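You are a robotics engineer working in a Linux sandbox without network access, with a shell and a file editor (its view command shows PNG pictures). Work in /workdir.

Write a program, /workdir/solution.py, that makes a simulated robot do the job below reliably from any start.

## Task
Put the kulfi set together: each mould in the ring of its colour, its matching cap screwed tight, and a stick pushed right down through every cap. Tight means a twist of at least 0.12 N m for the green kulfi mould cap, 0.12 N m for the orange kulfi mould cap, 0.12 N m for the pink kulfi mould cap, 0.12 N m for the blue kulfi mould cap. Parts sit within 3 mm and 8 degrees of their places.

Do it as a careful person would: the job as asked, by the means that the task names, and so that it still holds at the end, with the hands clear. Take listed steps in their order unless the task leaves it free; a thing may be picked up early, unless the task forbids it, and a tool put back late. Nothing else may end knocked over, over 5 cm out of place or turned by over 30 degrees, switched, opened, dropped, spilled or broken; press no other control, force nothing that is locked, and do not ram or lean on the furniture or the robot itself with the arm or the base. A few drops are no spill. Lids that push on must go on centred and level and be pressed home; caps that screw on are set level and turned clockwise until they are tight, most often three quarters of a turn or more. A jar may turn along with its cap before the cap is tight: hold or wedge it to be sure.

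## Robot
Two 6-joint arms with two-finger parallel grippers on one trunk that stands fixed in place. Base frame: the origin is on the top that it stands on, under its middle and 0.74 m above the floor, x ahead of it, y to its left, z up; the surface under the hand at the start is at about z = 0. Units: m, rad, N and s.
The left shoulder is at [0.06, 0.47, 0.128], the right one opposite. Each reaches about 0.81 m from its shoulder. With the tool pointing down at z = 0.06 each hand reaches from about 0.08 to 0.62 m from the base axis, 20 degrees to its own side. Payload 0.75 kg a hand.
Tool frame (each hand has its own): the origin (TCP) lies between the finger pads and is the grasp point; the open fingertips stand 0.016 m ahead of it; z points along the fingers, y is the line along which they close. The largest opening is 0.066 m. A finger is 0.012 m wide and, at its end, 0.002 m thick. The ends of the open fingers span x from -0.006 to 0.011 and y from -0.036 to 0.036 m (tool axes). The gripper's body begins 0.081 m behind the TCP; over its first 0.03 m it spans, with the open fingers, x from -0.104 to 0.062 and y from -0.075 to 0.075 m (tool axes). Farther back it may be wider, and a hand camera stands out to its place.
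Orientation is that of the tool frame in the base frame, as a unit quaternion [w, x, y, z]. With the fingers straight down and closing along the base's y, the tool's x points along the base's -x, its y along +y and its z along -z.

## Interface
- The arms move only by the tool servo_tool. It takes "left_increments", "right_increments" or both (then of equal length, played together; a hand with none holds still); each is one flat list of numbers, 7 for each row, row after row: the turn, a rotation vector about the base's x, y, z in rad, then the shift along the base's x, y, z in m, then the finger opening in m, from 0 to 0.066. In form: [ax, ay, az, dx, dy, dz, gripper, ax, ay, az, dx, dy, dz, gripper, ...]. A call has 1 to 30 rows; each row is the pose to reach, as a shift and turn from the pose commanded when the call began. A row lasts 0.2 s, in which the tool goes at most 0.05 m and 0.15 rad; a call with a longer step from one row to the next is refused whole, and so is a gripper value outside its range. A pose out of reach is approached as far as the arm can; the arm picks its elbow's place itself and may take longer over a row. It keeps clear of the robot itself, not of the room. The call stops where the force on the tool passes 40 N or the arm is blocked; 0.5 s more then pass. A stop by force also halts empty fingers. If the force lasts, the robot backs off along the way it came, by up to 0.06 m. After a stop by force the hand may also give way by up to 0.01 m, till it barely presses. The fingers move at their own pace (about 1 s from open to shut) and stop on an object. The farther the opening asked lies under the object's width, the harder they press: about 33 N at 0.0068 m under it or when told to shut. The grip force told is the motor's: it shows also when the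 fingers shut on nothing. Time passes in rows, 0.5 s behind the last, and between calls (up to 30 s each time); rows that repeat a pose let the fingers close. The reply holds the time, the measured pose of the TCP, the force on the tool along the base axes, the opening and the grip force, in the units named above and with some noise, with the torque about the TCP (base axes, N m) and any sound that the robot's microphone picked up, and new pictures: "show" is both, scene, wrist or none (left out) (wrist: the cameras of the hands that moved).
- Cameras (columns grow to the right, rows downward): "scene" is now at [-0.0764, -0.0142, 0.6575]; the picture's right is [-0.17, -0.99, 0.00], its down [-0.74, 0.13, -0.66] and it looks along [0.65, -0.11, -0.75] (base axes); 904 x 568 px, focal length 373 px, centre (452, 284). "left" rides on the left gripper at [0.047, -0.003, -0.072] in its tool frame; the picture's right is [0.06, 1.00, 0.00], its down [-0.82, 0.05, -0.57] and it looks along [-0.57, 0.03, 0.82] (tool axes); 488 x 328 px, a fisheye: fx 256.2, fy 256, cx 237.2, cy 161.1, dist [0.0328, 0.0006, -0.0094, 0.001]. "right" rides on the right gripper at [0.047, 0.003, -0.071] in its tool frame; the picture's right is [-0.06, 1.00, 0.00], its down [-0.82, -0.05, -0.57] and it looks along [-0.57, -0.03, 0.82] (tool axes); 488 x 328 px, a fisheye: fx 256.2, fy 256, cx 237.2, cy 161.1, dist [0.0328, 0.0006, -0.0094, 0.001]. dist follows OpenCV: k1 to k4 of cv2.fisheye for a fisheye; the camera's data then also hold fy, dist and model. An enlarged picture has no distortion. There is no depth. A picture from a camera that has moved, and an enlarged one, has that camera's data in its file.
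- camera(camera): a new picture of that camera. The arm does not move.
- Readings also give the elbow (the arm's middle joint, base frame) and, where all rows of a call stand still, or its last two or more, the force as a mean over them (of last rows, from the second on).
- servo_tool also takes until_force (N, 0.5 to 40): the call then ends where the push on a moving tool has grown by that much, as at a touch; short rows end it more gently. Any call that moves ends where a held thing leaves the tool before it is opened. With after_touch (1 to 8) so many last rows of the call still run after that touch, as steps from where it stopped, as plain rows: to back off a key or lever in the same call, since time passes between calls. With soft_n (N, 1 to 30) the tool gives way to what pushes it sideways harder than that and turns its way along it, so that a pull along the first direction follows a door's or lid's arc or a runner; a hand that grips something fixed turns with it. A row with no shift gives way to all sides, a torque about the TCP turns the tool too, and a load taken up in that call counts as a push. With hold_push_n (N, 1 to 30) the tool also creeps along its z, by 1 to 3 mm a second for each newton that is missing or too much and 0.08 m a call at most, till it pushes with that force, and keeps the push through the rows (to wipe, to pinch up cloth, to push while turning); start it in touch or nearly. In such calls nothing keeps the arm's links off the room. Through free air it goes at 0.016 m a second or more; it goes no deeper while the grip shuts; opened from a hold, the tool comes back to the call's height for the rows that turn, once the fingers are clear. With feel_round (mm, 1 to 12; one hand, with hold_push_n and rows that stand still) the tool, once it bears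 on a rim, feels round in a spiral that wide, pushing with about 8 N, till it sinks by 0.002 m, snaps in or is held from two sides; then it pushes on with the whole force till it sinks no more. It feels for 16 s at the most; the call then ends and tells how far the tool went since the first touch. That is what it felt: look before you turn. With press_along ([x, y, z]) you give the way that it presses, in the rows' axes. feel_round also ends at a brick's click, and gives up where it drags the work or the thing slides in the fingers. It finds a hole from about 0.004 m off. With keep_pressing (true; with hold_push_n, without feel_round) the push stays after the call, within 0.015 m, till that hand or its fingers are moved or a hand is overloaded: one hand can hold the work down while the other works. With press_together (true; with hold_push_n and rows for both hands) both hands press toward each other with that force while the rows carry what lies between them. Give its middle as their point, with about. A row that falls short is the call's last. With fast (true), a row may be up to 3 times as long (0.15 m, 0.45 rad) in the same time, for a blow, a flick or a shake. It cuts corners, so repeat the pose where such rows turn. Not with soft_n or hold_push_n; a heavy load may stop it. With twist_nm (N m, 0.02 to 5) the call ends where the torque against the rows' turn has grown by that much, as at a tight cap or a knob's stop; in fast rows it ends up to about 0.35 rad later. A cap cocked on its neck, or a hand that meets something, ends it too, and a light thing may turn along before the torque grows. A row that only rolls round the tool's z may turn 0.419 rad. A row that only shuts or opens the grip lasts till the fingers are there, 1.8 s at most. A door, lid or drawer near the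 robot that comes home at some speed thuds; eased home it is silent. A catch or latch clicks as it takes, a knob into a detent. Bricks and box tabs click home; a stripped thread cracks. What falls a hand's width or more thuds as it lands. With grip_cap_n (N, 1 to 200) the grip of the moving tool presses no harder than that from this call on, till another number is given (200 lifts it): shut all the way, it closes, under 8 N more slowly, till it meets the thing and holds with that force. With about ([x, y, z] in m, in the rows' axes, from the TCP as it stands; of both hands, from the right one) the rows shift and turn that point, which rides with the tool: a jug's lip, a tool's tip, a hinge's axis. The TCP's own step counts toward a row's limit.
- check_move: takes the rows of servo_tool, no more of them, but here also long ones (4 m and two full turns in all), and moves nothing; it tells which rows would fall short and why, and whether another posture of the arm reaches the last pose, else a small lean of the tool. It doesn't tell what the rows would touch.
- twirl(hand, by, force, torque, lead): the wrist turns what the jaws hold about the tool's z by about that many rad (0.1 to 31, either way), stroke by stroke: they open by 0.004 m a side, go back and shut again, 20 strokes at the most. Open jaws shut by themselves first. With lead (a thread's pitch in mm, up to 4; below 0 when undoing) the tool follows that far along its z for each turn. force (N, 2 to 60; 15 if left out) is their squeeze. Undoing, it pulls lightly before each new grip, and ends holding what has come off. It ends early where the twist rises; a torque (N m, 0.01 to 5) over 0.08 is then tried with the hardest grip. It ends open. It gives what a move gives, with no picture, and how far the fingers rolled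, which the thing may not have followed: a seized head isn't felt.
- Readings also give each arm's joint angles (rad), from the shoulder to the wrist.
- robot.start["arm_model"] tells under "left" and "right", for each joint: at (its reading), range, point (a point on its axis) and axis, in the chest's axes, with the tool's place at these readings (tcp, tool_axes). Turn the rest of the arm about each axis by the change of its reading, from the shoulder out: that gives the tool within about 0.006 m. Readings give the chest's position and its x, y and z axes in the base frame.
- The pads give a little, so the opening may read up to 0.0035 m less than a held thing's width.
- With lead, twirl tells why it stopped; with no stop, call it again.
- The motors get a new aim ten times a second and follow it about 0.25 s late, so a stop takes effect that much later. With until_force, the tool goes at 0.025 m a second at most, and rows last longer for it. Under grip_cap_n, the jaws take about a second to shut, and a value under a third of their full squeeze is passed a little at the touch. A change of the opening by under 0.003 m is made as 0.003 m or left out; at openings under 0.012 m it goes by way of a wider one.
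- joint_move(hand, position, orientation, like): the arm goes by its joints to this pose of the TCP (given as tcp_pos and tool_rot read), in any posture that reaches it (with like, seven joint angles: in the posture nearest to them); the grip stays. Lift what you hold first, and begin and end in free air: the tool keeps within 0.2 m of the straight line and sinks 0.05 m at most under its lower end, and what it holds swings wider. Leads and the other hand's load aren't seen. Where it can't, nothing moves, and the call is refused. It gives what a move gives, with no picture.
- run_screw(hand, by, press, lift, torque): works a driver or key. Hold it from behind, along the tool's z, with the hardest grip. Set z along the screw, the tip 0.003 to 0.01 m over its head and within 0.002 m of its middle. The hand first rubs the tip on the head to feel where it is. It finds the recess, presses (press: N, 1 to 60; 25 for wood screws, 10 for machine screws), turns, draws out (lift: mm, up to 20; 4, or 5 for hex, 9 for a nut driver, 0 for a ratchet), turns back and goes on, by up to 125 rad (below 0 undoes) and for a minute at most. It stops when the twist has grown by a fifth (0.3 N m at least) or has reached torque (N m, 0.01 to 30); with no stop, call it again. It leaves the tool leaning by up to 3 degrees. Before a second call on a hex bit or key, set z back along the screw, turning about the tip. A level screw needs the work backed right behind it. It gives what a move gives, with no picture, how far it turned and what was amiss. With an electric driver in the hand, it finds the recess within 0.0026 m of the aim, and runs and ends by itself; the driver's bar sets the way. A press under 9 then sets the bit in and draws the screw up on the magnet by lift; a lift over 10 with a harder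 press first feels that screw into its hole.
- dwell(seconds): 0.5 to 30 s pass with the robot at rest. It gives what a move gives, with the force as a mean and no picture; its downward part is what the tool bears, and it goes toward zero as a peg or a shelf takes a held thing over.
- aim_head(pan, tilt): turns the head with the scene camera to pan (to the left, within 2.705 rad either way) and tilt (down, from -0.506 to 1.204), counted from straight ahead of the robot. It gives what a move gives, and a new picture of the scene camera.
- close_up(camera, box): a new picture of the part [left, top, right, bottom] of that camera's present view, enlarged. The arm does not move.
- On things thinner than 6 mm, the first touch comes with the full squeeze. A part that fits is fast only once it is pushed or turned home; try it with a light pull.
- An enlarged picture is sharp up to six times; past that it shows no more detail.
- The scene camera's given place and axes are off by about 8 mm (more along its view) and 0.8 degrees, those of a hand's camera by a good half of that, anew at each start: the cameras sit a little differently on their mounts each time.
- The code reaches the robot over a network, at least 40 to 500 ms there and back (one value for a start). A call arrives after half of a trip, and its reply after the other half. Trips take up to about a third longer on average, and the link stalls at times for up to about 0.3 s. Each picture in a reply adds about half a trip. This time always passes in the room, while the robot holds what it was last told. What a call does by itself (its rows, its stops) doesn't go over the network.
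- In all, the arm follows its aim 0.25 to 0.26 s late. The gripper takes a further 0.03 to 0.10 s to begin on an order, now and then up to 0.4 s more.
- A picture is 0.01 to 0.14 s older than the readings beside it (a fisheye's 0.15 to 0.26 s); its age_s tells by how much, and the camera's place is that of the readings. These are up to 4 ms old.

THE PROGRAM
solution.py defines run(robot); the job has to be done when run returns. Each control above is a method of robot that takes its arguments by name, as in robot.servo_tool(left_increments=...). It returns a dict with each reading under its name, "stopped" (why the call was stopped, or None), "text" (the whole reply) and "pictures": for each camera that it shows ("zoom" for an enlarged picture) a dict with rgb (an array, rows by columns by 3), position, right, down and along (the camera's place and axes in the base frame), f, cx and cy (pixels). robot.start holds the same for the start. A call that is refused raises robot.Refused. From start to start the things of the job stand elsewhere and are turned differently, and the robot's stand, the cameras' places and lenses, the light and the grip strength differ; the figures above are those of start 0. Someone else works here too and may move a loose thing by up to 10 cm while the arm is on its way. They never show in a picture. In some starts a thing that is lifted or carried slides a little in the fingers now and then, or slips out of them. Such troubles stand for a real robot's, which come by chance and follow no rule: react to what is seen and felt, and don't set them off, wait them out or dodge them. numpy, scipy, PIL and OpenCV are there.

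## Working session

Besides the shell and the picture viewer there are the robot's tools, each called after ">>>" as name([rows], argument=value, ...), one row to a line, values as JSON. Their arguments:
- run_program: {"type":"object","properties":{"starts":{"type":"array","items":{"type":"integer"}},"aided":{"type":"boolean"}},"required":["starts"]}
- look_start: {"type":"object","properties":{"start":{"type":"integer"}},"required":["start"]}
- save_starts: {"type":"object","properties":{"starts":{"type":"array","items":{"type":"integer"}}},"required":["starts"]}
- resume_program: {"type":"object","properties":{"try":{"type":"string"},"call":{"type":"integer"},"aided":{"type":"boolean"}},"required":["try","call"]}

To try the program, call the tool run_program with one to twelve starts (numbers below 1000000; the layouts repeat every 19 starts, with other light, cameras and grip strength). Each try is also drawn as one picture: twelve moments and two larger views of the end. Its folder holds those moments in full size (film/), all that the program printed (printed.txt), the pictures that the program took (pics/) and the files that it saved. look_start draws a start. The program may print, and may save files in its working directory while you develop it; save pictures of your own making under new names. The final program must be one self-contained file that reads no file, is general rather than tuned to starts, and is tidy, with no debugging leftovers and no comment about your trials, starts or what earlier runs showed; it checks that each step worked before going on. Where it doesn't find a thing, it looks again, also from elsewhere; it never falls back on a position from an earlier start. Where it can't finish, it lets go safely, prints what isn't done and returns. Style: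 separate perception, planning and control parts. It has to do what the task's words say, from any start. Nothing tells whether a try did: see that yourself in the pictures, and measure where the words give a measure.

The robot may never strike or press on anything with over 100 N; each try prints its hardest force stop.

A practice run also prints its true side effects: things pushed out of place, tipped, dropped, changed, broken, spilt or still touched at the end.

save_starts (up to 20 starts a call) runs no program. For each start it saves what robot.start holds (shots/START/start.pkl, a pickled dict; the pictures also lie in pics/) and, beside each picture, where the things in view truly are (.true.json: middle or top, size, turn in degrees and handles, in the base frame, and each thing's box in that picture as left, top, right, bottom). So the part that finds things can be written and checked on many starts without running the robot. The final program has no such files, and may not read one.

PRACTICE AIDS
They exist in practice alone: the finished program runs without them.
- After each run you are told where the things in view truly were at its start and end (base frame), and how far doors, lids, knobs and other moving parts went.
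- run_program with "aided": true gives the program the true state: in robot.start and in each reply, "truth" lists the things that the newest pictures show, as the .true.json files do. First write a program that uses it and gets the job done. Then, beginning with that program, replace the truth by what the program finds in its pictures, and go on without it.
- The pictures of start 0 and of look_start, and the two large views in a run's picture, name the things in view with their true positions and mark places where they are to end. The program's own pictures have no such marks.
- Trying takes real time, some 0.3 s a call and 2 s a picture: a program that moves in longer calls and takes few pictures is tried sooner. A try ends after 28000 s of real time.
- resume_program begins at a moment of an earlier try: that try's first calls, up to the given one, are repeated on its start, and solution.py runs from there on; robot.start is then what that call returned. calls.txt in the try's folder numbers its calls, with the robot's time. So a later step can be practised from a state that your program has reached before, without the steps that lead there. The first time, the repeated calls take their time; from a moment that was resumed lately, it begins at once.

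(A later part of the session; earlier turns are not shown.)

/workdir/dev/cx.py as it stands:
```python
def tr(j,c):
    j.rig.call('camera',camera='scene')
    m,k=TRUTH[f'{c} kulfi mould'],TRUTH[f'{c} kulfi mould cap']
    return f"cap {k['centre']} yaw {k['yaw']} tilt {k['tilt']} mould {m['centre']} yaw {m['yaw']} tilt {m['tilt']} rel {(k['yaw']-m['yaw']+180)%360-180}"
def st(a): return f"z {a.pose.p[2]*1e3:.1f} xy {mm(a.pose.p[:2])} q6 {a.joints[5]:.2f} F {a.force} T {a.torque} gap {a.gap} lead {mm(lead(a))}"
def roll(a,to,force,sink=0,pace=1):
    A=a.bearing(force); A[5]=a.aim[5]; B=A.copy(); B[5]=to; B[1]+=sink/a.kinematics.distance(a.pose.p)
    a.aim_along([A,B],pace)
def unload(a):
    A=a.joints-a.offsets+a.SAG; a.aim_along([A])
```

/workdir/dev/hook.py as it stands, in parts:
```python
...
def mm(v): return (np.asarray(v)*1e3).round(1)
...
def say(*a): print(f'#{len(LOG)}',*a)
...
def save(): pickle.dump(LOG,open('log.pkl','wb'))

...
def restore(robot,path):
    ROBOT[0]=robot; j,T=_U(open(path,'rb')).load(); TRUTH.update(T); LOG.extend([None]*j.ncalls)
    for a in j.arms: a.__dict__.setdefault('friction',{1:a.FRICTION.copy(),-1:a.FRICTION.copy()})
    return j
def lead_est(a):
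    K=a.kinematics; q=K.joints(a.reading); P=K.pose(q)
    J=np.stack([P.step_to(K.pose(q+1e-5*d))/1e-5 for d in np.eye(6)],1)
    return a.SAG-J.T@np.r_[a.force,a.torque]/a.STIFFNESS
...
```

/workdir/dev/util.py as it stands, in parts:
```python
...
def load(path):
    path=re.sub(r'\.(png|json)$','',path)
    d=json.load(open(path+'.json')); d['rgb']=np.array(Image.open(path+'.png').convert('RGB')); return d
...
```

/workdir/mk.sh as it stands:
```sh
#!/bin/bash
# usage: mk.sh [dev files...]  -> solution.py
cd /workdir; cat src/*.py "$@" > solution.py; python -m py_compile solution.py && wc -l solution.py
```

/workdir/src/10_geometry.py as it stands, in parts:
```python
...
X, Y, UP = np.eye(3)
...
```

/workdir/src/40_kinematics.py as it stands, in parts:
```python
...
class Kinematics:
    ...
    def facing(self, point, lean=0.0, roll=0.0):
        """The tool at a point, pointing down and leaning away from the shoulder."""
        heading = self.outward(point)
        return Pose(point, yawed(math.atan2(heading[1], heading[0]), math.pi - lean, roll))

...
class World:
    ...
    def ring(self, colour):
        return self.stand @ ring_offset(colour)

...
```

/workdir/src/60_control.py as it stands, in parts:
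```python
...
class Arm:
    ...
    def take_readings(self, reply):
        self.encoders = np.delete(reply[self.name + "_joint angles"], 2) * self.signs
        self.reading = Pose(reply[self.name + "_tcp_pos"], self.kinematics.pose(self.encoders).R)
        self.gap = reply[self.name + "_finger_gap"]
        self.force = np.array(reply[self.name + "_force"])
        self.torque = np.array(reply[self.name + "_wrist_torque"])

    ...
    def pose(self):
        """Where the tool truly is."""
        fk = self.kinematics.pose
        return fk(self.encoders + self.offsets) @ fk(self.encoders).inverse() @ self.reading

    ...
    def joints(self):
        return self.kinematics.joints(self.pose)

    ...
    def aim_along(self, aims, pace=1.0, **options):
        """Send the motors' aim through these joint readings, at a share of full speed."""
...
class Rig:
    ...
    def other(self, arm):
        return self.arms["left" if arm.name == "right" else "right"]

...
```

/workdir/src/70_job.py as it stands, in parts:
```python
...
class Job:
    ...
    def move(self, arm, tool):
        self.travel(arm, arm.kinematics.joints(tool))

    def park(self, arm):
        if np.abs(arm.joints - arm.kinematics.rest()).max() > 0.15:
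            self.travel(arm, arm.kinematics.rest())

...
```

View /workdir/v/a.png

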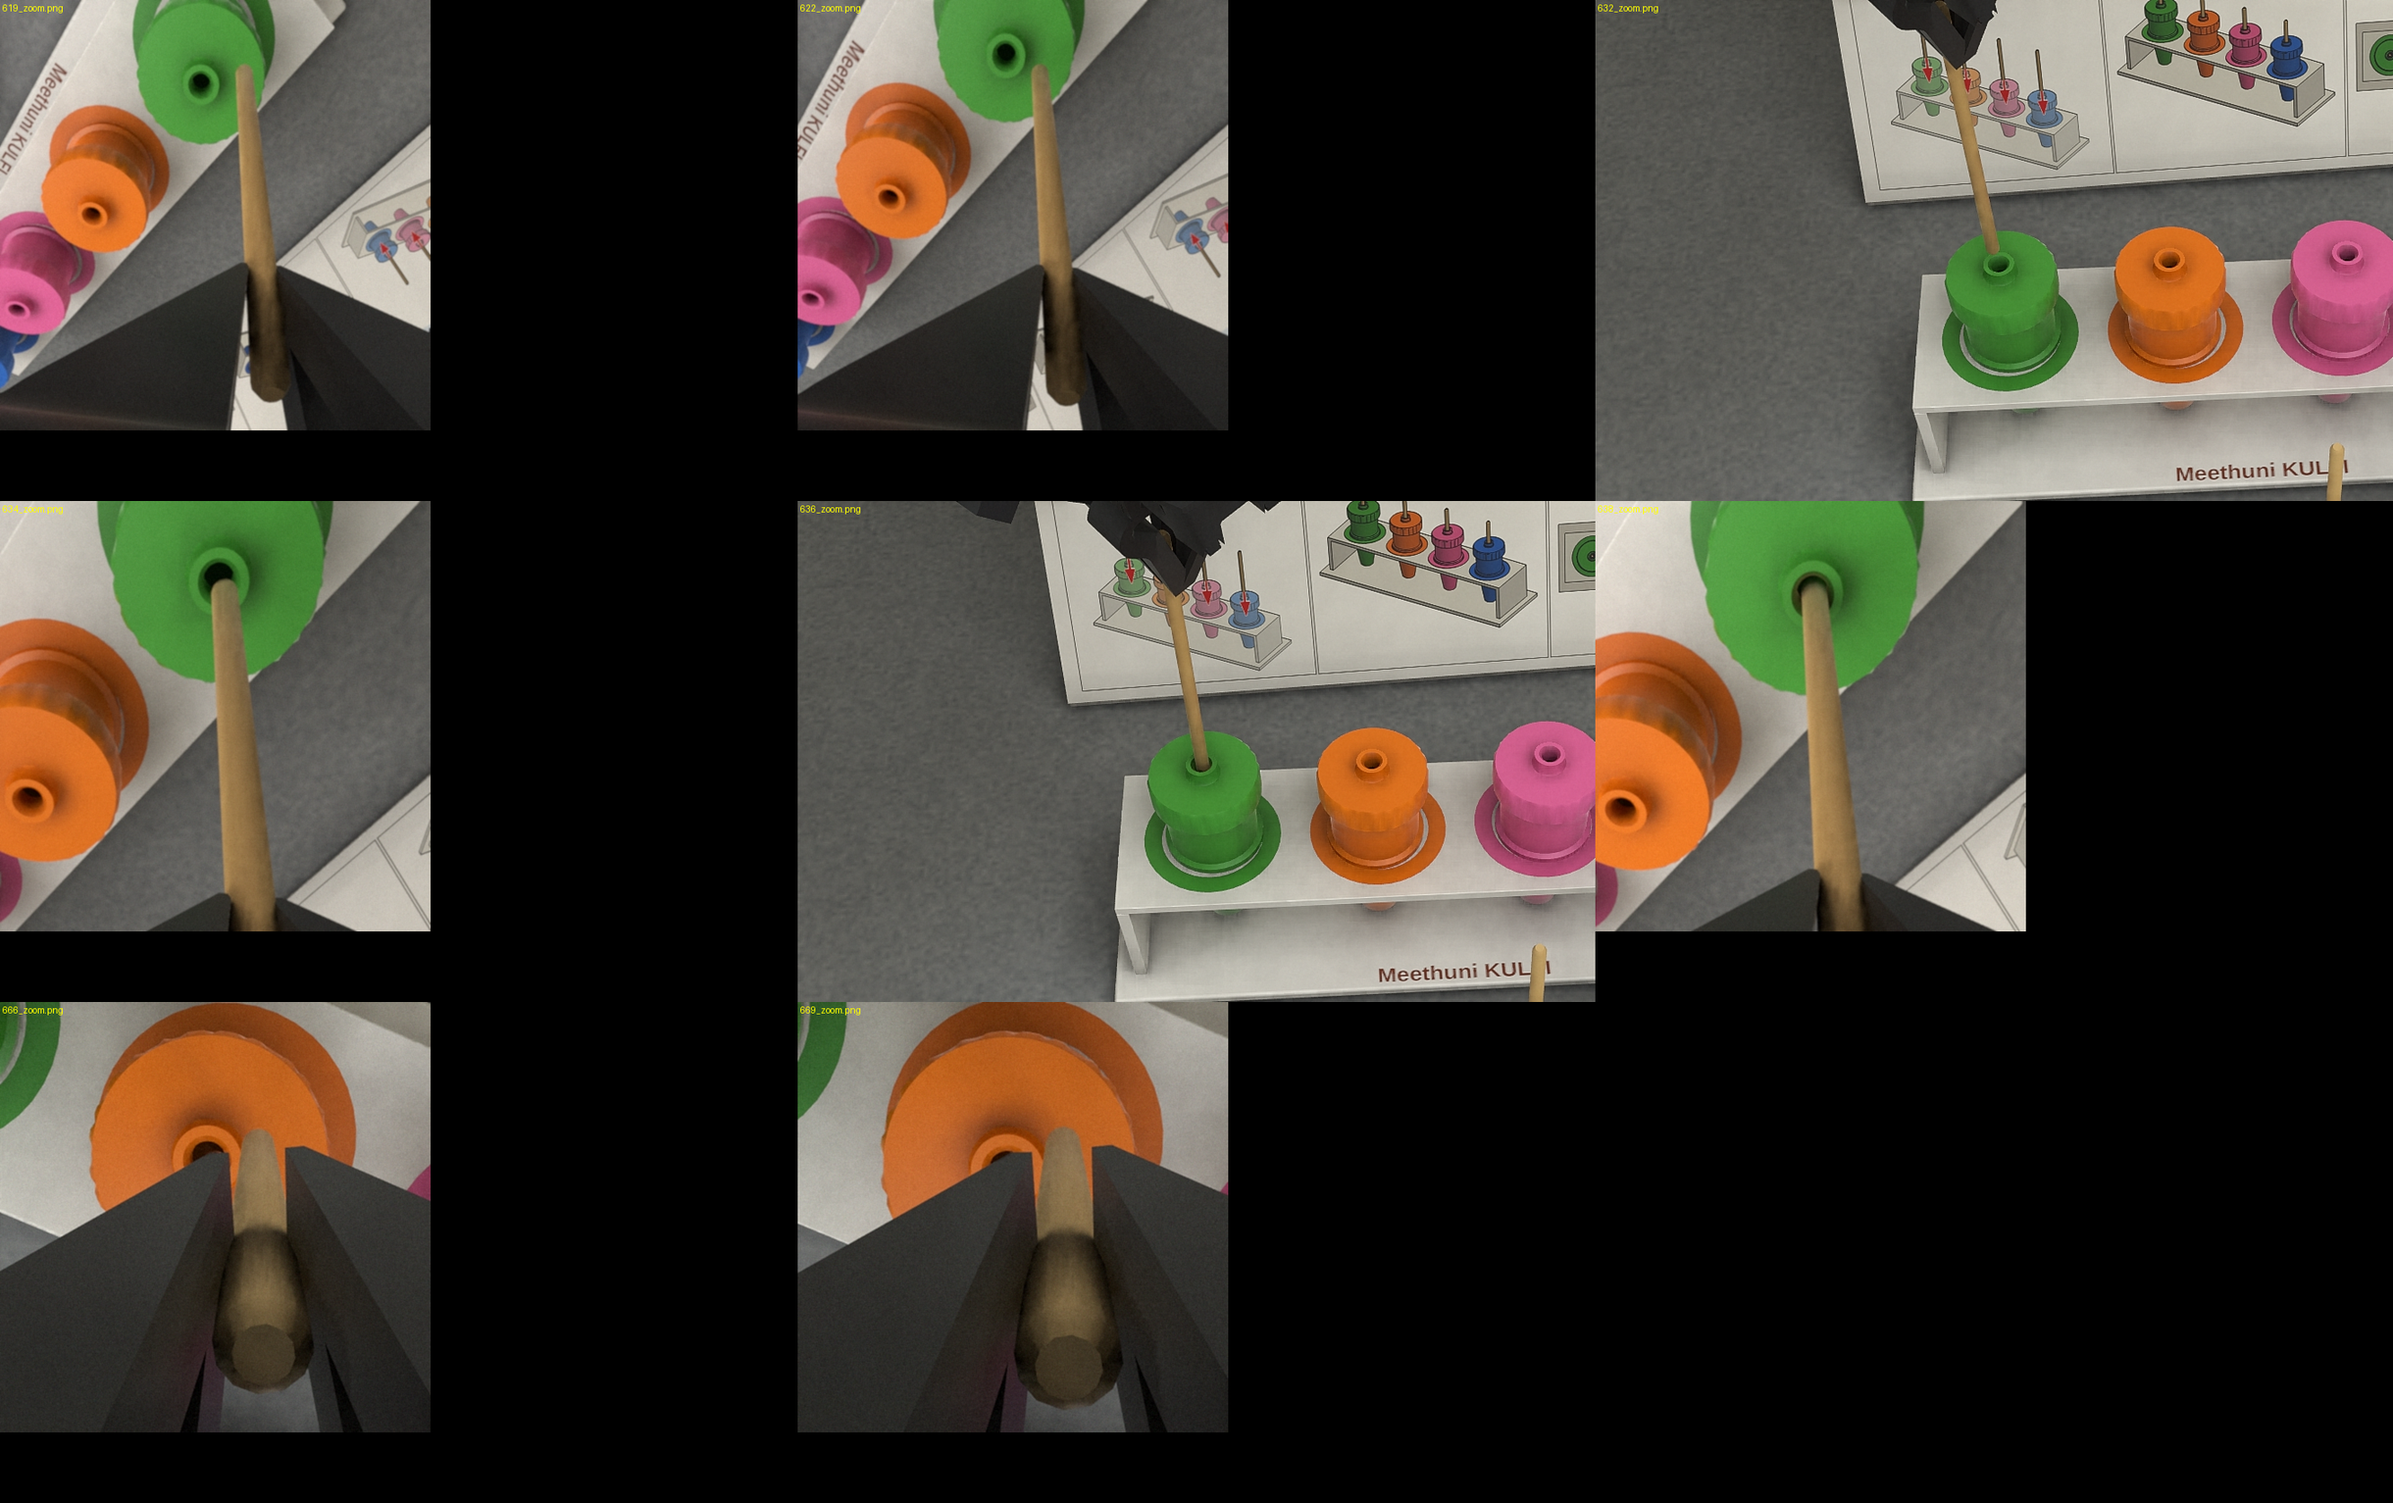

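```bash
cd /workdir; cat > dev/g2.py <<'E'
exec(''.join(open(f).read() for f in sorted(__import__('glob').glob('/workdir/src/*.py'))))
exec(open('/workdir/dev/util.py').read())
exec(open('/workdir/dev/hook.py').read())
j=restore(None,'runs/021_start7/ck_caps.pkl'); a=j.arms[0]
L=pickle.load(open('runs/023_start7/log.pkl','rb'))
tip=np.array([30.5,1.6,131.8])/1e3; hole=np.array([359,67.5,119.9])/1e3
for i in range(560,584):
    if 'left_tcp_pos' in L[i][2]:
        a.take_readings(L[i][2]); q=a.kinematics.joints(a.reading)
        print(i+1,L[i][0],'tip-hole',mm(a.pose@tip-hole),'q',mm(q),'aim',mm(L[i][4]['left']),'lead',mm(L[i][4]['left']-q),'F',a.force)
E
python dev/g2.py; cat start0/pics/000_scene.true.json 2>/dev/null | head -50; ls start0/pics shots/0/pics
```

```text
561 dwell tip-hole [11.7  6.1  8.1] q [-923.7  411.   888.8   -1.9 1632.1  -10.7] aim [-917.9  397.1  884.4   -7.8 1619.7   -4.5] lead [  5.8 -13.9  -4.5  -6.  -12.5   6.2] F [-5.3  5.3 -3.6]
563 servo_tool tip-hole [ 2.1  0.5 -0.7] q [-946.9  408.3  922.4    1.8 1610.4  -29.9] aim [-953.   376.4  919.     4.6 1607.6  -36.1] lead [ -6.1 -31.9  -3.4   2.8  -2.8  -6.2] F [ 4.6 -6.6  4. ]
564 servo_tool tip-hole [-0.4  0.6  5.7] q [-950.5  393.9  924.     1.9 1614.   -34.5] aim [-956.2  361.7  921.7    3.8 1612.7  -39.1] lead [ -5.7 -32.2  -2.3   1.9  -1.3  -4.6] F [ 4.5 -7.2  2.6]
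565 servo_tool tip-hole [-0.9  0.8  6.1] q [-953.2  388.9  930.9    5.  1610.2  -35.2] aim [-956.2  361.7  921.7    3.8 1607.2  -39.1] lead [ -3.  -27.2  -9.1  -1.2  -3.   -4. ] F [ 5.5 -6.4  3.7]
566 servo_tool tip-hole [ 0.4 -0.8  6.2] q [-953.   387.6  933.6    5.  1601.7  -35. ] aim [-956.2  361.7  921.7    9.5 1601.9  -39.1] lead [ -3.1 -25.9 -11.9   4.5   0.2  -4.1] F [ 5.8 -5.9  3.4]
567 servo_tool tip-hole [ 0.9 -0.4  6.3] q [-953.   387.4  933.6    7.  1601.9  -35. ] aim [-956.2  361.7  921.7   10.2 1605.2  -39.1] lead [ -3.2 -25.7 -11.9   3.2   3.3  -4.1] F [ 4.  -5.6  2.4]
568 servo_tool tip-hole [-0.6  1.4  6.2] q [-953.4  384.5  937.8    7.1 1605.7  -35.4] aim [-956.2  361.7  921.7    1.7 1607.6  -39.1] lead [ -2.7 -22.8 -16.   -5.4   1.9  -3.7] F [ 2.7 -1.  -0.8]
569 servo_tool tip-hole [ 1.  -3.5  7. ] q [-953.2  389.4  929.1    2.  1597.5  -35.2] aim [-956.2  361.7  921.7    0.9 1597.5  -39.1] lead [ -3.  -27.7  -7.4  -1.1  -0.   -4. ] F [ 3.5 -5.2  3.7]
570 servo_tool tip-hole [-1.3 -0.   6.4] q [-953.5  386.8  933.6    3.1 1606.6  -35.5] aim [-956.2  361.7  921.7    9.5 1608.7  -39.1] lead [ -2.7 -25.1 -11.9   6.4   2.1  -3.6] F [ 3.1 -2.8  1.3]
571 servo_tool tip-hole [1.8 0.7 7. ] q [-953.6  386.5  933.    12.1 1603.5  -35.6] aim [-956.2  361.7  921.7   12.9 1601.1  -39.1] lead [ -2.6 -24.8 -11.3   0.7  -2.4  -3.6] F [ 3.1 -3.2  1. ]
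573 dwell tip-hole [1.7 0.7 7.3] q [-953.8  386.6  931.8   12.2 1604.6  -35.7] aim [-956.2  361.7  921.7   12.9 1601.1  -39.1] lead [ -2.4 -24.9 -10.1   0.7  -3.5  -3.4] F [ 1.6 -2.7  0.2]
575 servo_tool tip-hole [ 2.8 -1.  -9.9] q [-953.9  417.   938.9   11.8 1592.1  -34. ] aim [-956.2  416.7  921.7   12.9 1601.1  -39.1] lead [ -2.2  -0.3 -17.2   1.1   9.   -5.2] F [ 0.7 -0.8  2.6]
577 dwell tip-hole [  2.8  -1.1 -10.7] q [-954.1  416.6  942.3   11.8 1589.1  -34.1] aim [-956.2  416.7  921.7   12.9 1601.1  -39.1] lead [ -2.1   0.1 -20.6   1.   12.   -5. ] F [ 0.  -0.3  2.2]
579 servo_tool tip-hole [ -0.4   0.8 -35.2] q [-950.4  379.2 1084.2    2.3 1480.6  -38.4] aim [-944.1  341.4 1089.1   -3.1 1470.2  -37.6] lead [  6.3 -37.8   4.8  -5.4 -10.4   0.7] F [ 5.  -6.1  2.6]
581 servo_tool tip-hole [ -0.1   1.2 -49.4] q [-949.3  352.9 1174.5    2.1 1400.6  -37.3] aim [-944.2  323.8 1172.4   -3.2 1395.7  -38. ] lead [  5.1 -29.1  -2.2  -5.2  -4.9  -0.7] F [ 4.5 -5.4  1.9]
583 servo_tool tip-hole [  0.1   1.3 -49.9] q [-949.   354.1 1174.3    2.  1400.7  -37. ] aim [-949.3  341.9 1163.5    2.1 1398.6  -37.3] lead [ -0.3 -12.2 -10.8   0.1  -2.1  -0.4] F [-2.   3.9 -0.9]
584 servo_tool tip-hole [ -0.2   2.2 -49.9] q [-948.9  354.6 1173.1    3.  1404.3  -36.9] aim [-949.3  341.9 1163.5    2.1 1398.6  -37.3] lead [ -0.4 -12.7  -9.6  -0.9  -5.8  -0.4] F [-2.1  2.2 -1.7]
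shots/0/pics:
000_left.json
000_left.png
000_left.true.json
000_right.json
000_right.png
000_right.true.json
000_scene.json
000_scene.png
000_scene.true.json

start0/pics:
000_left.json
000_left.png
000_right.json
000_right.png
000_scene.json
000_scene.png
```

View /workdir/start0/pics/000_scene.png

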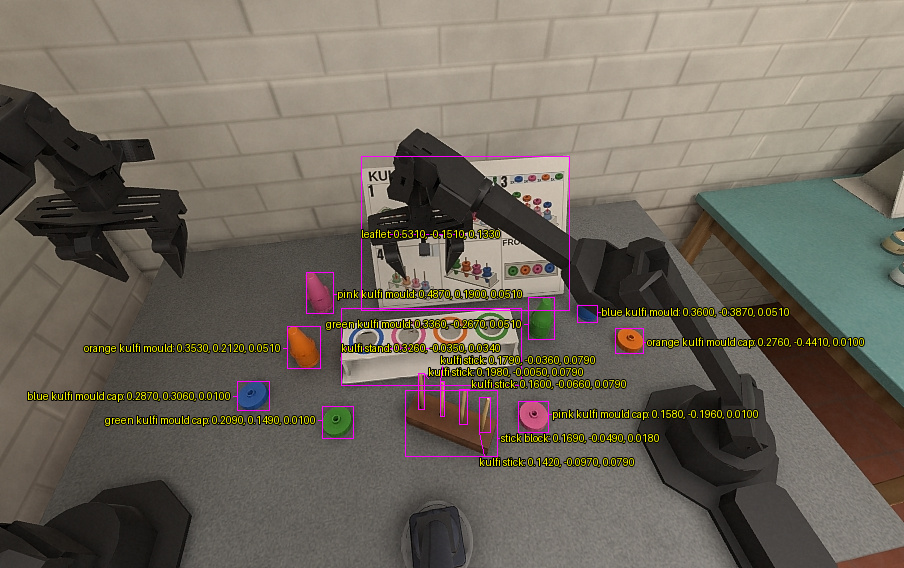

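```bash
cd /workdir; cat >> dev/g2.py <<'E'
print()
for i in range(560,578):
    if 'left_tcp_pos' in L[i][2]:
        a.take_readings(L[i][2]); 
        print(i+1,L[i][0],L[i][2]['time_s'],'enc',mm(a.encoders),'tcp',mm(a.reading.p),'fk',mm(a.kinematics.pose(a.encoders).p),'rot',L[i][2]['left_tool_rot'],len(L[i][1].get('left_increments',[]))//7)
E
python dev/g2.py | tail -14
```

```text
561 dwell 1057.4 enc [-923.  410.  894.   -2. 1628.  -10.] tcp [364.2  66.8 263.9] fk [364.5  66.9 262.9] rot [0.094, 0.438, 0.893, -0.048] 0
563 servo_tool 1059.6 enc [-948.  407.  925.    2. 1609.  -31.] tcp [355.3  60.4 255.1] fk [354.7  60.3 254.9] rot [0.089, 0.439, 0.893, -0.047] 4
564 servo_tool 1060.6 enc [-951.  391.  930.    2. 1611.  -35.] tcp [352.2  61.6 261.6] fk [351.7  61.9 261.2] rot [0.094, 0.439, 0.892, -0.049] 1
565 servo_tool 1061.7 enc [-953.  389.  930.    5. 1611.  -35.] tcp [351.2  61.8 262. ] fk [351.2  61.9 262.2] rot [0.094, 0.44, 0.892, -0.048] 1
566 servo_tool 1062.7 enc [-953.  387.  934.    5. 1602.  -35.] tcp [351.9  60.9 262.1] fk [351.8  61.1 262.3] rot [0.097, 0.44, 0.892, -0.049] 1
567 servo_tool 1063.7 enc [-953.  387.  934.    7. 1602.  -35.] tcp [352.2  61.2 262.2] fk [352.1  61.3 262.3] rot [0.098, 0.44, 0.892, -0.048] 1
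568 servo_tool 1064.6 enc [-953.  387.  934.    7. 1607.  -35.] tcp [351.1  62.4 262.1] fk [351.6  62.1 262.1] rot [0.095, 0.439, 0.892, -0.047] 1
569 servo_tool 1065.6 enc [-953.  387.  934.    2. 1595.  -35.] tcp [352.3  59.2 262.9] fk [352.1  59.6 262.6] rot [0.101, 0.44, 0.891, -0.052] 1
570 servo_tool 1066.6 enc [-953.  387.  934.    3. 1606.  -35.] tcp [350.8  61.4 262.3] fk [351.   61.5 262.1] rot [0.095, 0.44, 0.892, -0.05] 1
571 servo_tool 1067.5 enc [-953.  386.  935.   12. 1602.  -35.] tcp [352.6  61.9 262.8] fk [352.8  62.1 262.5] rot [0.099, 0.439, 0.892, -0.047] 1
573 dwell 1069.2 enc [-953.  386.  935.   12. 1602.  -35.] tcp [352.5  61.9 263.1] fk [352.8  62.1 262.5] rot [0.099, 0.439, 0.892, -0.047] 0
575 servo_tool 1070.5 enc [-955.  417.  939.   12. 1592.  -35.] tcp [355.5  57.4 245.9] fk [355.1  57.1 245.9] rot [0.088, 0.44, 0.893, -0.04] 1
577 dwell 1072.2 enc [-955.  417.  941.   12. 1590.  -35.] tcp [355.5  57.3 245.1] fk [355.2  57.  245.3] rot [0.088, 0.44, 0.893, -0.04] 0
```

```bash
cd /workdir; cat >> dev/g2.py <<'E'
print()
for i in range(555,585):
    if 'left_tcp_pos' in L[i][2]:
        a.take_readings(L[i][2]); 
        print(i+1,L[i][0],'lead',mm(L[i][4]['left']-a.encoders),'est',mm(lead_est(a)),'T',a.torque)
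E
python dev/g2.py | tail -19; sed -n 1,200p runs/023_start7/calls.txt | tail -3 | cut -c1-200
```

```text
560 servo_tool lead [  5.1 -10.9  -9.6  -5.8  -8.3   5.5] est [  0.7 -14.9 -24.4  -0.9 -49.4   2.4] T [0.04 0.   0.03]
561 dwell lead [  5.1 -12.9  -9.6  -5.8  -8.3   5.5] est [ 10.3 -14.8 -23.5  16.7 -45.9   7.5] T [0.03 0.   0.08]
563 servo_tool lead [ -5.  -30.6  -6.    2.6  -1.4  -5.1] est [ 3.4 -6.7  2.8  7.9 43.5 -7.1] T [ 0.02  0.06 -0.08]
564 servo_tool lead [ -5.2 -29.3  -8.3   1.8   1.7  -4.1] est [ 8.3 -9.9  0.8 12.4 47.5 -8.9] T [-0.05 -0.04 -0.09]
565 servo_tool lead [ -3.2 -27.3  -8.3  -1.2  -3.8  -4.1] est [ -6.8  -7.9   2.4 -10.1  45.6  -8.1] T [ 0.01  0.05 -0.09]
566 servo_tool lead [ -3.2 -25.3 -12.3   4.5  -0.1  -4.1] est [-14.4  -8.2   1.9 -23.7  45.4  -2.5] T [-0.02  0.01 -0.03]
567 servo_tool lead [ -3.2 -25.3 -12.3   3.2   3.2  -4.1] est [ 0.  -9.7 -1.1  3.1 37.1  0.8] T [-0.02  0.03  0.  ]
568 servo_tool lead [ -3.2 -25.3 -12.3  -5.3   0.6  -4.1] est [-17.2 -14.2 -10.8 -34.8   9.8  -7.8] T [ 0.02 -0.04 -0.07]
569 servo_tool lead [ -3.2 -25.3 -12.3  -1.1   2.5  -4.1] est [ 2.4 -6.8  0.5 -1.8 32.9 -3.2] T [ 0.11  0.01 -0.02]
570 servo_tool lead [ -3.2 -25.3 -12.3   6.5   2.7  -4.1] est [-10.8 -10.5  -5.3 -16.5  21.3   1.4] T [-0.02  0.01  0.01]
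571 servo_tool lead [ -3.2 -24.3 -13.3   0.9  -0.9  -4.1] est [ -7.4 -11.6  -6.  -10.4  21.2  -0.4] T [ 0.02  0.05 -0.01]
573 dwell lead [ -3.2 -24.3 -13.3   0.9  -0.9  -4.1] est [  4.1 -12.6  -8.5   9.7  13.7  -3.2] T [ 0.01  0.05 -0.04]
575 servo_tool lead [ -1.2  -0.3 -17.3   0.9   9.1  -4.1] est [-0.8 -5.9 -5.3 -4.6  4.5 -2.5] T [ 0.07  0.02 -0.02]
577 dwell lead [ -1.2  -0.3 -19.3   0.9  11.1  -4.1] est [ 3.2 -6.3 -6.7  2.8  0.2 -5.2] T [ 0.05  0.02 -0.05]
579 servo_tool lead [  4.9 -37.6   2.1  -5.1  -7.8  -0.6] est [ -5.3  -8.6   1.8 -13.6  41.2  -3.6] T [ 0.06  0.   -0.03]
581 servo_tool lead [  4.8 -30.2  -0.6  -5.2  -5.3  -1. ] est [ -5.   -9.4   0.4 -15.7  36.   -5.1] T [ 0.07 -0.02 -0.04]
583 servo_tool lead [ -0.3 -12.1 -11.5   0.1  -1.4  -0.3] est [ -7.6 -11.4 -17.5  -8.2 -25.1   1. ] T [-0.05  0.02  0.  ]
584 servo_tool lead [ -0.3 -12.1 -11.5  -0.9  -4.4  -0.3] est [  4.7 -13.7 -17.7  13.8 -19.2   2.1] T [-0.05  0.03  0.01]
585 servo_tool lead [ -0.8 -24.7 -28.4  -0.9   6.6  -0.1] est [  4.3 -19.6 -17.4   3.8   0.6  -2.7] T [-0.02 -0.06 -0.02]
198 390.9 s camera
199 395.0 s servo_tool
200 396.3 s dwell
```

```bash
cd /workdir; cat > dev/e15.py <<'E'
def run(robot):
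    j=restore(robot,'/workdir/runs/021_start7/ck_caps.pkl')
    rng=np.random.default_rng(0); tip=np.array([0.03,0,0.132])
    for a,c in zip(j.arms,('green','orange')):
        j.park(j.rig.other(a))
        j.move(a,a.kinematics.facing(j.world.ring(c)+UP*0.2,0.25))
        for name,prof in (('slow',[1,1,.75,.5,.25,0]),('fast',[1,1,0]),('ease',[1.5,1.5,.7,.25,.08,0]),('shake',[1,1,-.6,-.6,.35,.35,-.15,-.15,0])):
            base=a.aim.copy(); out=[]
            for k in range(7):
                aim=base.copy(); aim[3:5]+=rng.uniform(-0.006,0.006,2)
                a.aim_along([aim-np.array([0,0,0,1,1,0])*0.02*s for s in prof])
                out.append((aim-a.encoders)[3:5])
            out=np.array(out); say(a.name,name,'mean',mm(out.mean(0)),'sd',mm(out.std(0)),mm(out.T).tolist())
    save()
E
./mk.sh dev/hook.py dev/cx.py dev/e15.py
```

```text
1651 solution.py
```

>>> resume_program(try="021_start7", call=539)

```text
start 7: the program ran to its end; ended at 1149 s after 62 calls; force stops 0; side effects: none; picture: runs/024_start7/film.png
truly, at the start (base frame, m): kulfi stand middle [0.349, -0.055, 0.034], turned -91.0 degrees; green kulfi mould middle [0.428, -0.276, 0.051], turned -106.0 degrees; kulfi stick middle [0.216, -0.045, 0.079], turned -84.0 degrees; orange kulfi mould middle [0.461, 0.208, 0.051], turned -76.0 degrees; kulfi stick middle [0.22, -0.081, 0.079], turned -84.0 degrees; pink kulfi mould middle [0.428, 0.334, 0.051], turned -90.0 degrees; kulfi stick middle [0.223, -0.117, 0.079], turned -84.0 degrees; blue kulfi mould middle [0.543, -0.329, 0.051], turned -52.0 degrees; kulfi stick middle [0.227, -0.152, 0.079], turned -84.0 degrees; green kulfi mould cap middle [0.373, 0.206, 0.01], turned 4.0 degrees; orange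 kulfi mould cap middle [0.305, -0.401, 0.01], turned 157.0 degrees; pink kulfi mould cap middle [0.2, -0.266, 0.01], turned 55.0 degrees; blue kulfi mould cap middle [0.251, 0.343, 0.01], turned 7.0 degrees; stick block middle [0.219, -0.097, 0.018], turned -84.0 degrees; leaflet middle [0.599, -0.051, 0.133], turned -88.0 degrees
truly, at the end (base frame, m): kulfi stand middle [0.348, -0.056, 0.034], turned -91.0 degrees; green kulfi mould middle [0.351, 0.063, 0.061], turned 175.0 degrees; kulfi stick middle [0.216, -0.045, 0.079], turned -84.0 degrees; orange kulfi mould middle [0.348, -0.015, 0.061], turned -118.0 degrees; kulfi stick middle [0.22, -0.081, 0.079], turned -84.0 degrees; pink kulfi mould middle [0.346, -0.096, 0.061], turned -162.0 degrees; kulfi stick middle [0.223, -0.117, 0.079], turned -84.0 degrees; blue kulfi mould middle [0.345, -0.175, 0.061], turned 21.0 degrees; kulfi stick middle [0.227, -0.152, 0.079], turned -84.0 degrees; green kulfi mould cap middle [0.351, 0.063, 0.111], turned 21.0 degrees; orange kulfi mould cap middle [0.348, -0.015, 0.111], turned -77.0 degrees; pink kulfi mould cap middle [0.346, -0.096, 0.111], turned 26.0 degrees; blue kulfi mould cap middle [0.345, -0.175, 0.111], turned 10.0 degrees; stick block middle [0.219, -0.097, 0.018], turned -84.0 degrees; leaflet middle [0.599, -0.051, 0.133], turned -88.0 degrees
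#548 left slow mean [0.9 1.4] sd [2.6 2.3] [[-1.3, 3.6, -1.2, 1.3, 4.6, -3.1, 2.4], [1.4, 3.4, -2.9, 3.9, 0.4, 0.2, 3.6]]
#555 left fast mean [3.1 3.2] sd [2.7 3.9] [[0.1, -1.3, 7.0, 5.7, 4.4, 3.7, 2.3], [6.7, 6.1, -4.4, -0.9, 4.3, 4.2, 6.3]]
#562 left ease mean [ 3.4 -0.7] sd [1.9 3.7] [[4.5, 4.6, 0.9, 3.6, 0.2, 5.5, 4.2], [-0.9, -4.0, -7.0, -0.9, 4.0, -0.4, 4.2]]
#569 left shake mean [ 0.7 -3. ] sd [2.  3.7] [[-1.7, 1.9, -2.1, 3.2, 2.6, 1.7, -0.8], [-4.7, -9.1, -1.3, 1.2, -5.9, -3.1, 2.0]]
#580 right slow mean [2.5 1. ] sd [2.4 9.3] [[1.4, 0.8, 4.8, 4.1, -0.4, 0.4, 6.4], [-19.5, 7.6, 11.3, -3.1, 3.0, 4.3, 3.2]]
#587 right fast mean [1.8 1.3] sd [1.7 8.4] [[-1.1, 1.7, 4.4, 0.8, 2.8, 3.5, 0.7], [12.3, -12.3, 9.3, -2.8, 7.7, -6.8, 1.6]]
#594 right ease mean [4.1 3.2] sd [2.3 9.8] [[8.7, 3.3, 5.1, 2.9, 1.9, 1.5, 5.5], [14.5, 18.8, 7.4, 0.3, -8.0, -3.9, -6.7]]
#601 right shake mean [ 1.  -0.2] sd [2.4 8.2] [[3.2, 2.3, -0.9, 2.7, -4.2, 2.0, 1.9], [-13.8, -11.9, 5.4, 5.8, 5.5, 1.1, 6.7]]
```

```bash
cd /workdir; cat > dev/g2.py <<'E'
exec(''.join(open(f).read() for f in sorted(__import__('glob').glob('/workdir/src/*.py'))))
exec(open('/workdir/dev/util.py').read())
exec(open('/workdir/dev/hook.py').read())
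j=restore(None,'runs/021_start7/ck_caps.pkl')
L=pickle.load(open('runs/024_start7/log.pkl','rb'))
tip=np.array([0.03,0,0.132])
for n,rg in (('left',range(540,556)),('right',range(571,601))):
  a=j.rig.arms[n]
  for i in rg:
    a.take_readings(L[i][2]); A=L[i][4][n]; K=a.kinematics
    print(i+1,L[i][0],'enc',mm(a.encoders),'lead',mm(A-a.encoders),'tip',mm(K.pose(a.encoders)@tip-K.pose(A)@tip),'tcp-fk',mm(a.reading.p-K.pose(a.encoders).p))
E
python dev/g2.py
```

```text
541 joint_move enc [-949.  351.  986.   -2. 1562.  -12.] lead [ -1.3 -13.7 -11.6  -2.9  -0.8   3.2] tip [ -0.6   3.5 -10.9] tcp-fk [-0.4  0.1  0.2]
542 servo_tool enc [-949.  351.  986.   -2. 1557.  -10.] lead [ -1.3 -13.7 -11.6  -1.3   1.4   1.2] tip [ -0.5   2.6 -10.8] tcp-fk [-0.5 -0.2  0.1]
543 servo_tool enc [-949.  351.  986.  -14. 1552.  -10.] lead [ -1.3 -13.7 -11.6   3.6   3.4   1.2] tip [ -1.5   1.1 -10.8] tcp-fk [-0.3 -0.3  0.2]
544 servo_tool enc [-949.  351.  986.   -0. 1569.  -10.] lead [ -1.3 -13.7 -11.6  -1.2  -2.9   1.2] tip [ -1.4   3.7 -11. ] tcp-fk [-0.2 -0.1  0.2]
545 servo_tool enc [-949.  351.  986.   -5. 1560.  -10.] lead [ -1.3 -13.7 -11.6   1.3   3.9   1.2] tip [ -0.8   1.4 -10.7] tcp-fk [-0.2 -0.1  0.1]
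546 servo_tool enc [-949.  351.  986.   -9. 1566.  -10.] lead [ -1.3 -13.7 -11.6   4.6   0.4   1.2] tip [ -2.3   1.7 -10.8] tcp-fk [-0.2 -0.2  0.3]
547 servo_tool enc [-949.  351.  986.    2. 1555.  -10.] lead [ -1.3 -13.7 -11.6  -3.1   0.2   1.2] tip [ -0.3   3.3 -10.9] tcp-fk [-0.1 -0.8  0.2]
548 servo_tool enc [-949.  351.  990.   -3. 1552.  -10.] lead [ -1.3 -13.7 -15.6   2.4   3.6   1.2] tip [ -1.7   2.1 -12.1] tcp-fk [-0.3 -0.6  0.4]
549 servo_tool enc [-949.  351.  990.    2. 1545.   -9.] lead [ -1.3 -13.7 -15.6   0.1   6.7   0.2] tip [ -0.5   1.8 -12. ] tcp-fk [-0.5 -0.2  0.2]
550 servo_tool enc [-949.  351.  990.    5. 1550.   -9.] lead [ -1.3 -13.7 -15.6  -1.3   6.1   0.2] tip [ -0.2   2.2 -12. ] tcp-fk [-0.5 -0.4  0.1]
551 servo_tool enc [-949.  351.  988.  -10. 1559.   -9.] lead [ -1.3 -13.7 -13.6   7.   -4.4   0.2] tip [ -4.1   3.  -11.9] tcp-fk [-0.2 -0.4  0.2]
552 servo_tool enc [-949.  351.  986.  -12. 1552.   -9.] lead [ -1.3 -13.7 -11.6   5.7  -0.9   0.2] tip [ -2.8   1.9 -11. ] tcp-fk [-0.4 -0.3  0.1]
553 servo_tool enc [-949.  351.  986.   -3. 1553.   -9.] lead [ -1.3 -13.7 -11.6   4.4   4.3   0.2] tip [ -1.5   0.7 -10.7] tcp-fk [-0.3 -0.1 -0.2]
554 servo_tool enc [-949.  351.  988.   -3. 1550.   -9.] lead [ -1.3 -13.7 -13.6   3.7   4.2   0.2] tip [ -1.6   1.3 -11.4] tcp-fk [-0.3 -0.3  0.1]
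555 servo_tool enc [-949.  351.  988.    3. 1555.   -9.] lead [ -1.3 -13.7 -13.6   2.3   6.3   0.2] tip [ -0.8   1.  -11.3] tcp-fk [-0.3 -0.1  0. ]
556 servo_tool enc [-949.  351.  988.    3. 1564.   -9.] lead [ -1.3 -13.7 -13.6   4.5  -0.9   0.2] tip [ -2.8   2.5 -11.6] tcp-fk [-0.2 -0.1 -0. ]
572 servo_tool enc [1023.  667.  469.  -86. 1817.   54.] lead [  4.4 -16.   -0.2   1.  -13.    4.7] tip [-0.  -5.3 -9.2] tcp-fk [ 0.4 -0.3  0.6]
573 joint_move enc [1023.  665.  473.  -86. 1812.   54.] lead [  4.4 -14.   -4.2   1.   -8.    4.7] tip [ 0.4 -4.6 -9.1] tcp-fk [0.4 0.1 0.8]
574 servo_tool enc [1023.  677.  445.  -87. 1827.   58.] lead [  4.4 -26.   23.8   1.4 -19.5   0.7] tip [ 1.3 -2.9 -7.4] tcp-fk [ 0.1 -0.   0. ]
575 servo_tool enc [1023.  667.  485.  -89. 1791.   59.] lead [  4.4 -16.  -16.2   0.8   7.6  -0.3] tip [  1.8  -2.2 -13.4] tcp-fk [-0.2  0.   0.1]
576 servo_tool enc [1023.  665.  494.  -91. 1789.   59.] lead [  4.4 -14.  -25.2   4.8  11.3  -0.3] tip [  2.6  -3.5 -14.9] tcp-fk [-0.2  0.3  0.5]
577 servo_tool enc [1025.  670.  483.  -94. 1808.   59.] lead [  2.4 -19.  -14.2   4.1  -3.1  -0.3] tip [  0.   -4.8 -14.6] tcp-fk [ 0.2 -0.2  0.3]
578 servo_tool enc [1025.  668.  482.  -87. 1803.   59.] lead [  2.4 -17.  -13.2  -0.4   3.   -0.3] tip [  0.1  -2.1 -13.2] tcp-fk [ 0.2 -0.1 -0. ]
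579 servo_tool enc [1025.  667.  482.  -89. 1805.   59.] lead [  2.4 -16.  -13.2   0.4   4.3  -0.3] tip [  0.5  -1.9 -12.5] tcp-fk [ 0.  -0.1  0.5]
580 servo_tool enc [1025.  668.  480.  -93. 1796.   58.] lead [  2.4 -17.  -11.2   6.4   3.2   0.7] tip [  2.2  -2.9 -12.4] tcp-fk [ 0.1  0.2 -0.1]
581 servo_tool enc [1025.  665.  489.  -84. 1792.   59.] lead [  2.4 -14.  -20.2  -1.1  12.3  -0.3] tip [  0.8  -0.7 -13.4] tcp-fk [-0.   0.1  0.1]
582 servo_tool enc [1025.  674.  471.  -89. 1817.   58.] lead [  2.4 -23.   -2.2   1.7 -12.3   0.7] tip [ -1.   -4.9 -13.5] tcp-fk [-0.1 -0.1  1. ]
583 servo_tool enc [1025.  665.  490.  -91. 1789.   59.] lead [  2.4 -14.  -21.2   4.4   9.3  -0.3] tip [  1.6  -2.6 -13.7] tcp-fk [-0.   0.3  0.3]
584 servo_tool enc [1026.  670.  480.  -86. 1808.   58.] lead [  1.4 -19.  -11.2   0.8  -2.8   0.7] tip [ -0.9  -3.4 -13.8] tcp-fk [0.5 0.2 0. ]
585 servo_tool enc [1026.  665.  489.  -84. 1791.   59.] lead [  1.4 -14.  -20.2   2.8   7.7  -0.3] tip [  0.6  -2.3 -13.5] tcp-fk [0.2 0.2 0.5]
586 servo_tool enc [1026.  670.  475.  -87. 1806.   58.] lead [  1.4 -19.   -6.2   3.5  -6.8   0.7] tip [ -0.3  -4.  -12.4] tcp-fk [ 0.2 -0.1 -0.1]
587 servo_tool enc [1026.  668.  482.  -87. 1801.   58.] lead [  1.4 -17.  -13.2   0.7   1.6   0.7] tip [ -0.3  -2.4 -13.2] tcp-fk [0.1 0.1 0.5]
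588 servo_tool enc [1026.  663.  494.  -96. 1791.   58.] lead [  1.4 -12.  -25.2   8.7  14.5   0.7] tip [  2.8  -2.4 -13.5] tcp-fk [ 0.2  0.1 -0.4]
589 servo_tool enc [1026.  661.  499.  -87. 1789.   59.] lead [  1.4 -10.  -30.2   3.3  18.8  -0.3] tip [  1.6  -1.1 -14. ] tcp-fk [ 0.1  0.2 -0.9]
590 servo_tool enc [1026.  667.  485.  -96. 1798.   59.] lead [  1.4 -16.  -16.2   5.1   7.4  -0.3] tip [  1.6  -2.1 -13.3] tcp-fk [-0.5  0.1  0.7]
591 servo_tool enc [1026.  668.  480.  -84. 1808.   58.] lead [  1.4 -17.  -11.2   2.9   0.3   0.7] tip [  0.2  -2.8 -12.6] tcp-fk [ 0.1  0.4 -0.2]
592 servo_tool enc [1026.  672.  468.  -94. 1815.   58.] lead [  1.4 -21.    0.8   1.9  -8.    0.7] tip [ -0.2  -2.9 -11.3] tcp-fk [-0.2  0.   0.4]
593 servo_tool enc [1026.  670.  480.  -82. 1812.   59.] lead [  1.4 -19.  -11.2   1.5  -3.9  -0.3] tip [ -0.9  -3.8 -13.8] tcp-fk [-0.   0.3  0.5]
594 servo_tool enc [1026.  670.  473.  -96. 1815.   58.] lead [  1.4 -19.   -4.2   5.5  -6.7   0.7] tip [  0.4  -4.  -11.6] tcp-fk [-0.2  0.1 -0.4]
595 servo_tool enc [1026.  675.  463.  -89. 1826.   58.] lead [  1.4 -24.    5.8   3.2 -13.8   0.7] tip [ -0.4  -3.9 -11.5] tcp-fk [-0.1  0.6  0.7]
596 servo_tool enc [1026.  674.  469.  -93. 1817.   58.] lead [  1.4 -23.   -0.2   2.3 -11.9   0.7] tip [ -1.   -4.2 -12.9] tcp-fk [-0.2  0.3  0.4]
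597 servo_tool enc [1026.  667.  489.  -86. 1808.   59.] lead [  1.4 -16.  -20.2  -0.9   5.4  -0.3] tip [ -0.8  -2.4 -14.6] tcp-fk [-0.1  0.2  0.8]
598 servo_tool enc [1026.  667.  494.  -96. 1803.   58.] lead [  1.4 -16.  -25.2   2.7   5.8   0.7] tip [ -0.3  -3.8 -16.1] tcp-fk [-0.2  0.   0.9]
599 servo_tool enc [1026.  663.  499.  -87. 1808.   59.] lead [  1.4 -12.  -30.2  -4.2   5.5  -0.3] tip [ -2.7  -3.5 -15.6] tcp-fk [-0.1  0.3 -0.2]
600 servo_tool enc [1026.  667.  485.  -98. 1810.   58.] lead [  1.4 -16.  -16.2   2.    1.1   0.7] tip [ -0.4  -3.3 -13.5] tcp-fk [-0.3  0.5 -0.1]
601 servo_tool enc [1026.  663.  490.  -91. 1796.   59.] lead [  1.4 -12.  -21.2   1.9   6.7  -0.3] tip [  0.1  -2.6 -12.8] tcp-fk [-0.1  0.2 -0.2]
```

```bash
cd /workdir; cat dev/f2.py dev/w.py dev/f3.py; ls runs/013_start0/pics runs/016_start7/pics | head -70 | tr '\n' ' '; python - <<'E'
import json
print(json.load(open('/workdir/shots/0/pics/000_scene.true.json'))['things'][-2:])
E
```

```text
exec(open('/workdir/dev/w.py').read())
for s in map(int,sys.argv[1:]):
    w=world_of(s); t0=time.time(); out=[]
    o=w.stand
    for _ in range(3):
        dr=plan_drag(ARMS,w,o)
        if not dr: break
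        st=w.stand; step=dr[1]/10
        for i in range(10):
            lever=st.R@ring_offset(dr[0]); spin=np.cross(lever,step)/(STAND_GYRATION**2+lever@lever); st=st.nudged(np.r_[step-np.cross(spin,lever),spin])
        w.move_stand(st); out.append(f'drag {dr[0]} {dr[1][:2].round(3)} moved {o.step_to(st)[[0,1,5]].round(3)} {[round(min(a.kinematics.distance(w.ring(c)) for a in ARMS),3) for c in COLOURS]}')
    for kind in ('mould','cap','stick'):
        for c in COLOURS:
            if kind=='stick':
                ps=[(plan_pick(ARMS,w,t,c),t) for t in w.loose if t.kind=='stick']; ps=[x for x in ps if x[0]]
                if not ps: out.append('STICKFAIL'); continue
                p,t=min(ps,key=lambda x:x[0].cost)
            else:
                t=next(x for x in w.loose if x.kind==kind and x.colour==c); p=plan_pick(ARMS,w,t,c)
            d=f'{c[0]}{kind[0]}:'
            if not p:
                for a in sorted(ARMS,key=lambda a:a.kinematics.distance(t.middle)):
                    r=plan_relay(ARMS,a,w,t,[l for _,l in grasps(a.kinematics,w,t)],c)
                    if r: break
                if not r: out.append(d+'FAIL'); continue
                t.pose=r[1]; d+=f'relay{a.name[0]}{lean(r[0])}({t.pose.p[0]:.2f},{t.pose.p[1]:.2f})'; p=plan_pick(ARMS,w,t,c)
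            d+=f'{p.arm.name[0].upper()}{lean(p.load)}'
            if not held_from_top(p.load):
                o=ARMS[1-ARMS.index(p.arm)]; l=plan_taking(o.kinematics,w,t,c)[1]; h=plan_handover(p.arm.kinematics,o.kinematics,w,p.load,l)
                d+=f'>{lean(l)}'+('' if h else 'NOHAND')
            out.append(d+f'[{p.cost:.1f}]'); w.loose.remove(t); t.pose=w.home(kind,c); w.fitted[kind,c]=t
    print(s,*out,round(time.time()-t0),flush=True)
import time
for f in sorted(__import__('glob').glob('/workdir/src/*.py'))+['/workdir/dev/util.py']: exec(open(f).read())
class FakeArm:
    def __init__(s,n): s.name=n; s.kinematics=Kinematics(1 if n=='left' else -1)
ARMS=[FakeArm('left'),FakeArm('right')]
def world_of(s):
    T=truth0(s); w=World(); st=T['kulfi stand']; w.stand=Pose([*st['centre'][:2],0.068],yawed(math.radians(st['yaw'])))
    if 'leaflet' in T: w.leaflet=Pose([*T['leaflet']['centre'][:2],0],yawed(math.radians(T['leaflet']['yaw']+90)))
    else: w.leaflet=Pose([st['centre'][0]+0.22,st['centre'][1],0])
    for c in COLOURS:
        w.loose.append(Thing('mould',c,resting_poses('mould')[0]+np.r_[T[f'{c} kulfi mould']['centre'][:2],0]))
        w.loose.append(Thing('cap',c,Pose(np.r_[T[f'{c} kulfi mould cap']['centre'][:2],0])))
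    feet=np.array([np.r_[p[:2],0] for p in T['sticks']])
    for f in feet: w.loose.append(Thing('stick','wood',Pose(f+UP*0.006)))
    row=np.linalg.svd(feet-feet.mean(0))[2][0]; w.block=Pose(feet.mean(0),yawed(math.atan2(row[1],row[0])))
    return w
def lean(load): a=load.pose.axis; return round(math.degrees(math.atan2(-a[0],-a[2])))
exec(open('/workdir/dev/w.py').read())
for run in sys.argv[1:]:
  L=pickle.load(open(f'runs/{run}/log.pkl','rb'))
  for i,e in enumerate(L):
    if not e or 'left_tcp_pos' not in e[2]: continue
    n='left' if 'left_increments' in e[1] else 'right' if 'right_increments' in e[1] else None
    if not n: continue
    r=e[2]; K=Kinematics(1 if n=='left' else -1); enc=np.delete(r[n+'_joint angles'],2)*(np.array([-1,1,1,-1,1,-1]) if n=='left' else 1)
    q=K.joints(Pose(r[n+'_tcp_pos'],K.pose(enc).R)); P=K.pose(q); J=np.stack([P.step_to(K.pose(q+1e-5*d))/1e-5 for d in np.eye(6)],1)
    tau=-J.T@np.r_[r[n+'_force'],r[n+'_wrist_torque']]
    print(i+1,n[0],len(e[1][n+'_increments'])//7,'lead',((e[4][n]-q)*1e3).round(0),'tau',tau.round(2),'q-enc',((q-enc)*1e3).round(0))
runs/013_start0/pics: 000_left.json 000_left.png 000_right.json 000_right.png 000_scene.json 000_scene.png 006_scene.json 006_scene.png 007_scene.json 007_scene.png 008_zoom.json 008_zoom.png 009_zoom.json 009_zoom.png 011_zoom.json 011_zoom.png 017_left.json 017_left.png 020_left.json 020_left.png 024_left.json 024_left.png 029_left.json 029_left.png 034_left.json 034_left.png 037_left.json 037_left.png 041_left.json 041_left.png 044_left.json 044_left.png 048_left.json 048_left.png 052_left.json 052_left.png 056_left.json 056_left.png 059_left.json 059_left.png 063_left.json 063_left.png 066_left.json 066_left.png 070_left.json 070_left.png 074_left.json 074_left.png 079_left.json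 079_left.png 083_zoom.json 083_zoom.png 085_zoom.json 085_zoom.png 091_right.json 091_right.png 094_right.json 094_right.png 098_right.json 098_right.png 101_right.json 101_right.png 105_right.json 105_right.png 108_right.json 108_right.png 112_right.json 112_right.png 115_right.json [{'name': 'leaflet', 'centre': [0.531, -0.151, 0.133], 'size': [0.42, 0.193, 0.265], 'yaw': -94.0, 'tilt': 0, 'foot_top_z': [0.0, 0.265], 'box': [361, 156, 569, 310]}, {'name': 'stick block', 'centre': [0.169, -0.049, 0.018], 'size': [0.15, 0.05, 0.036], 'yaw': -121.0, 'tilt': 0, 'foot_top_z': [0.0, 0.036], 'box': [405, 390, 497, 456]}]
```

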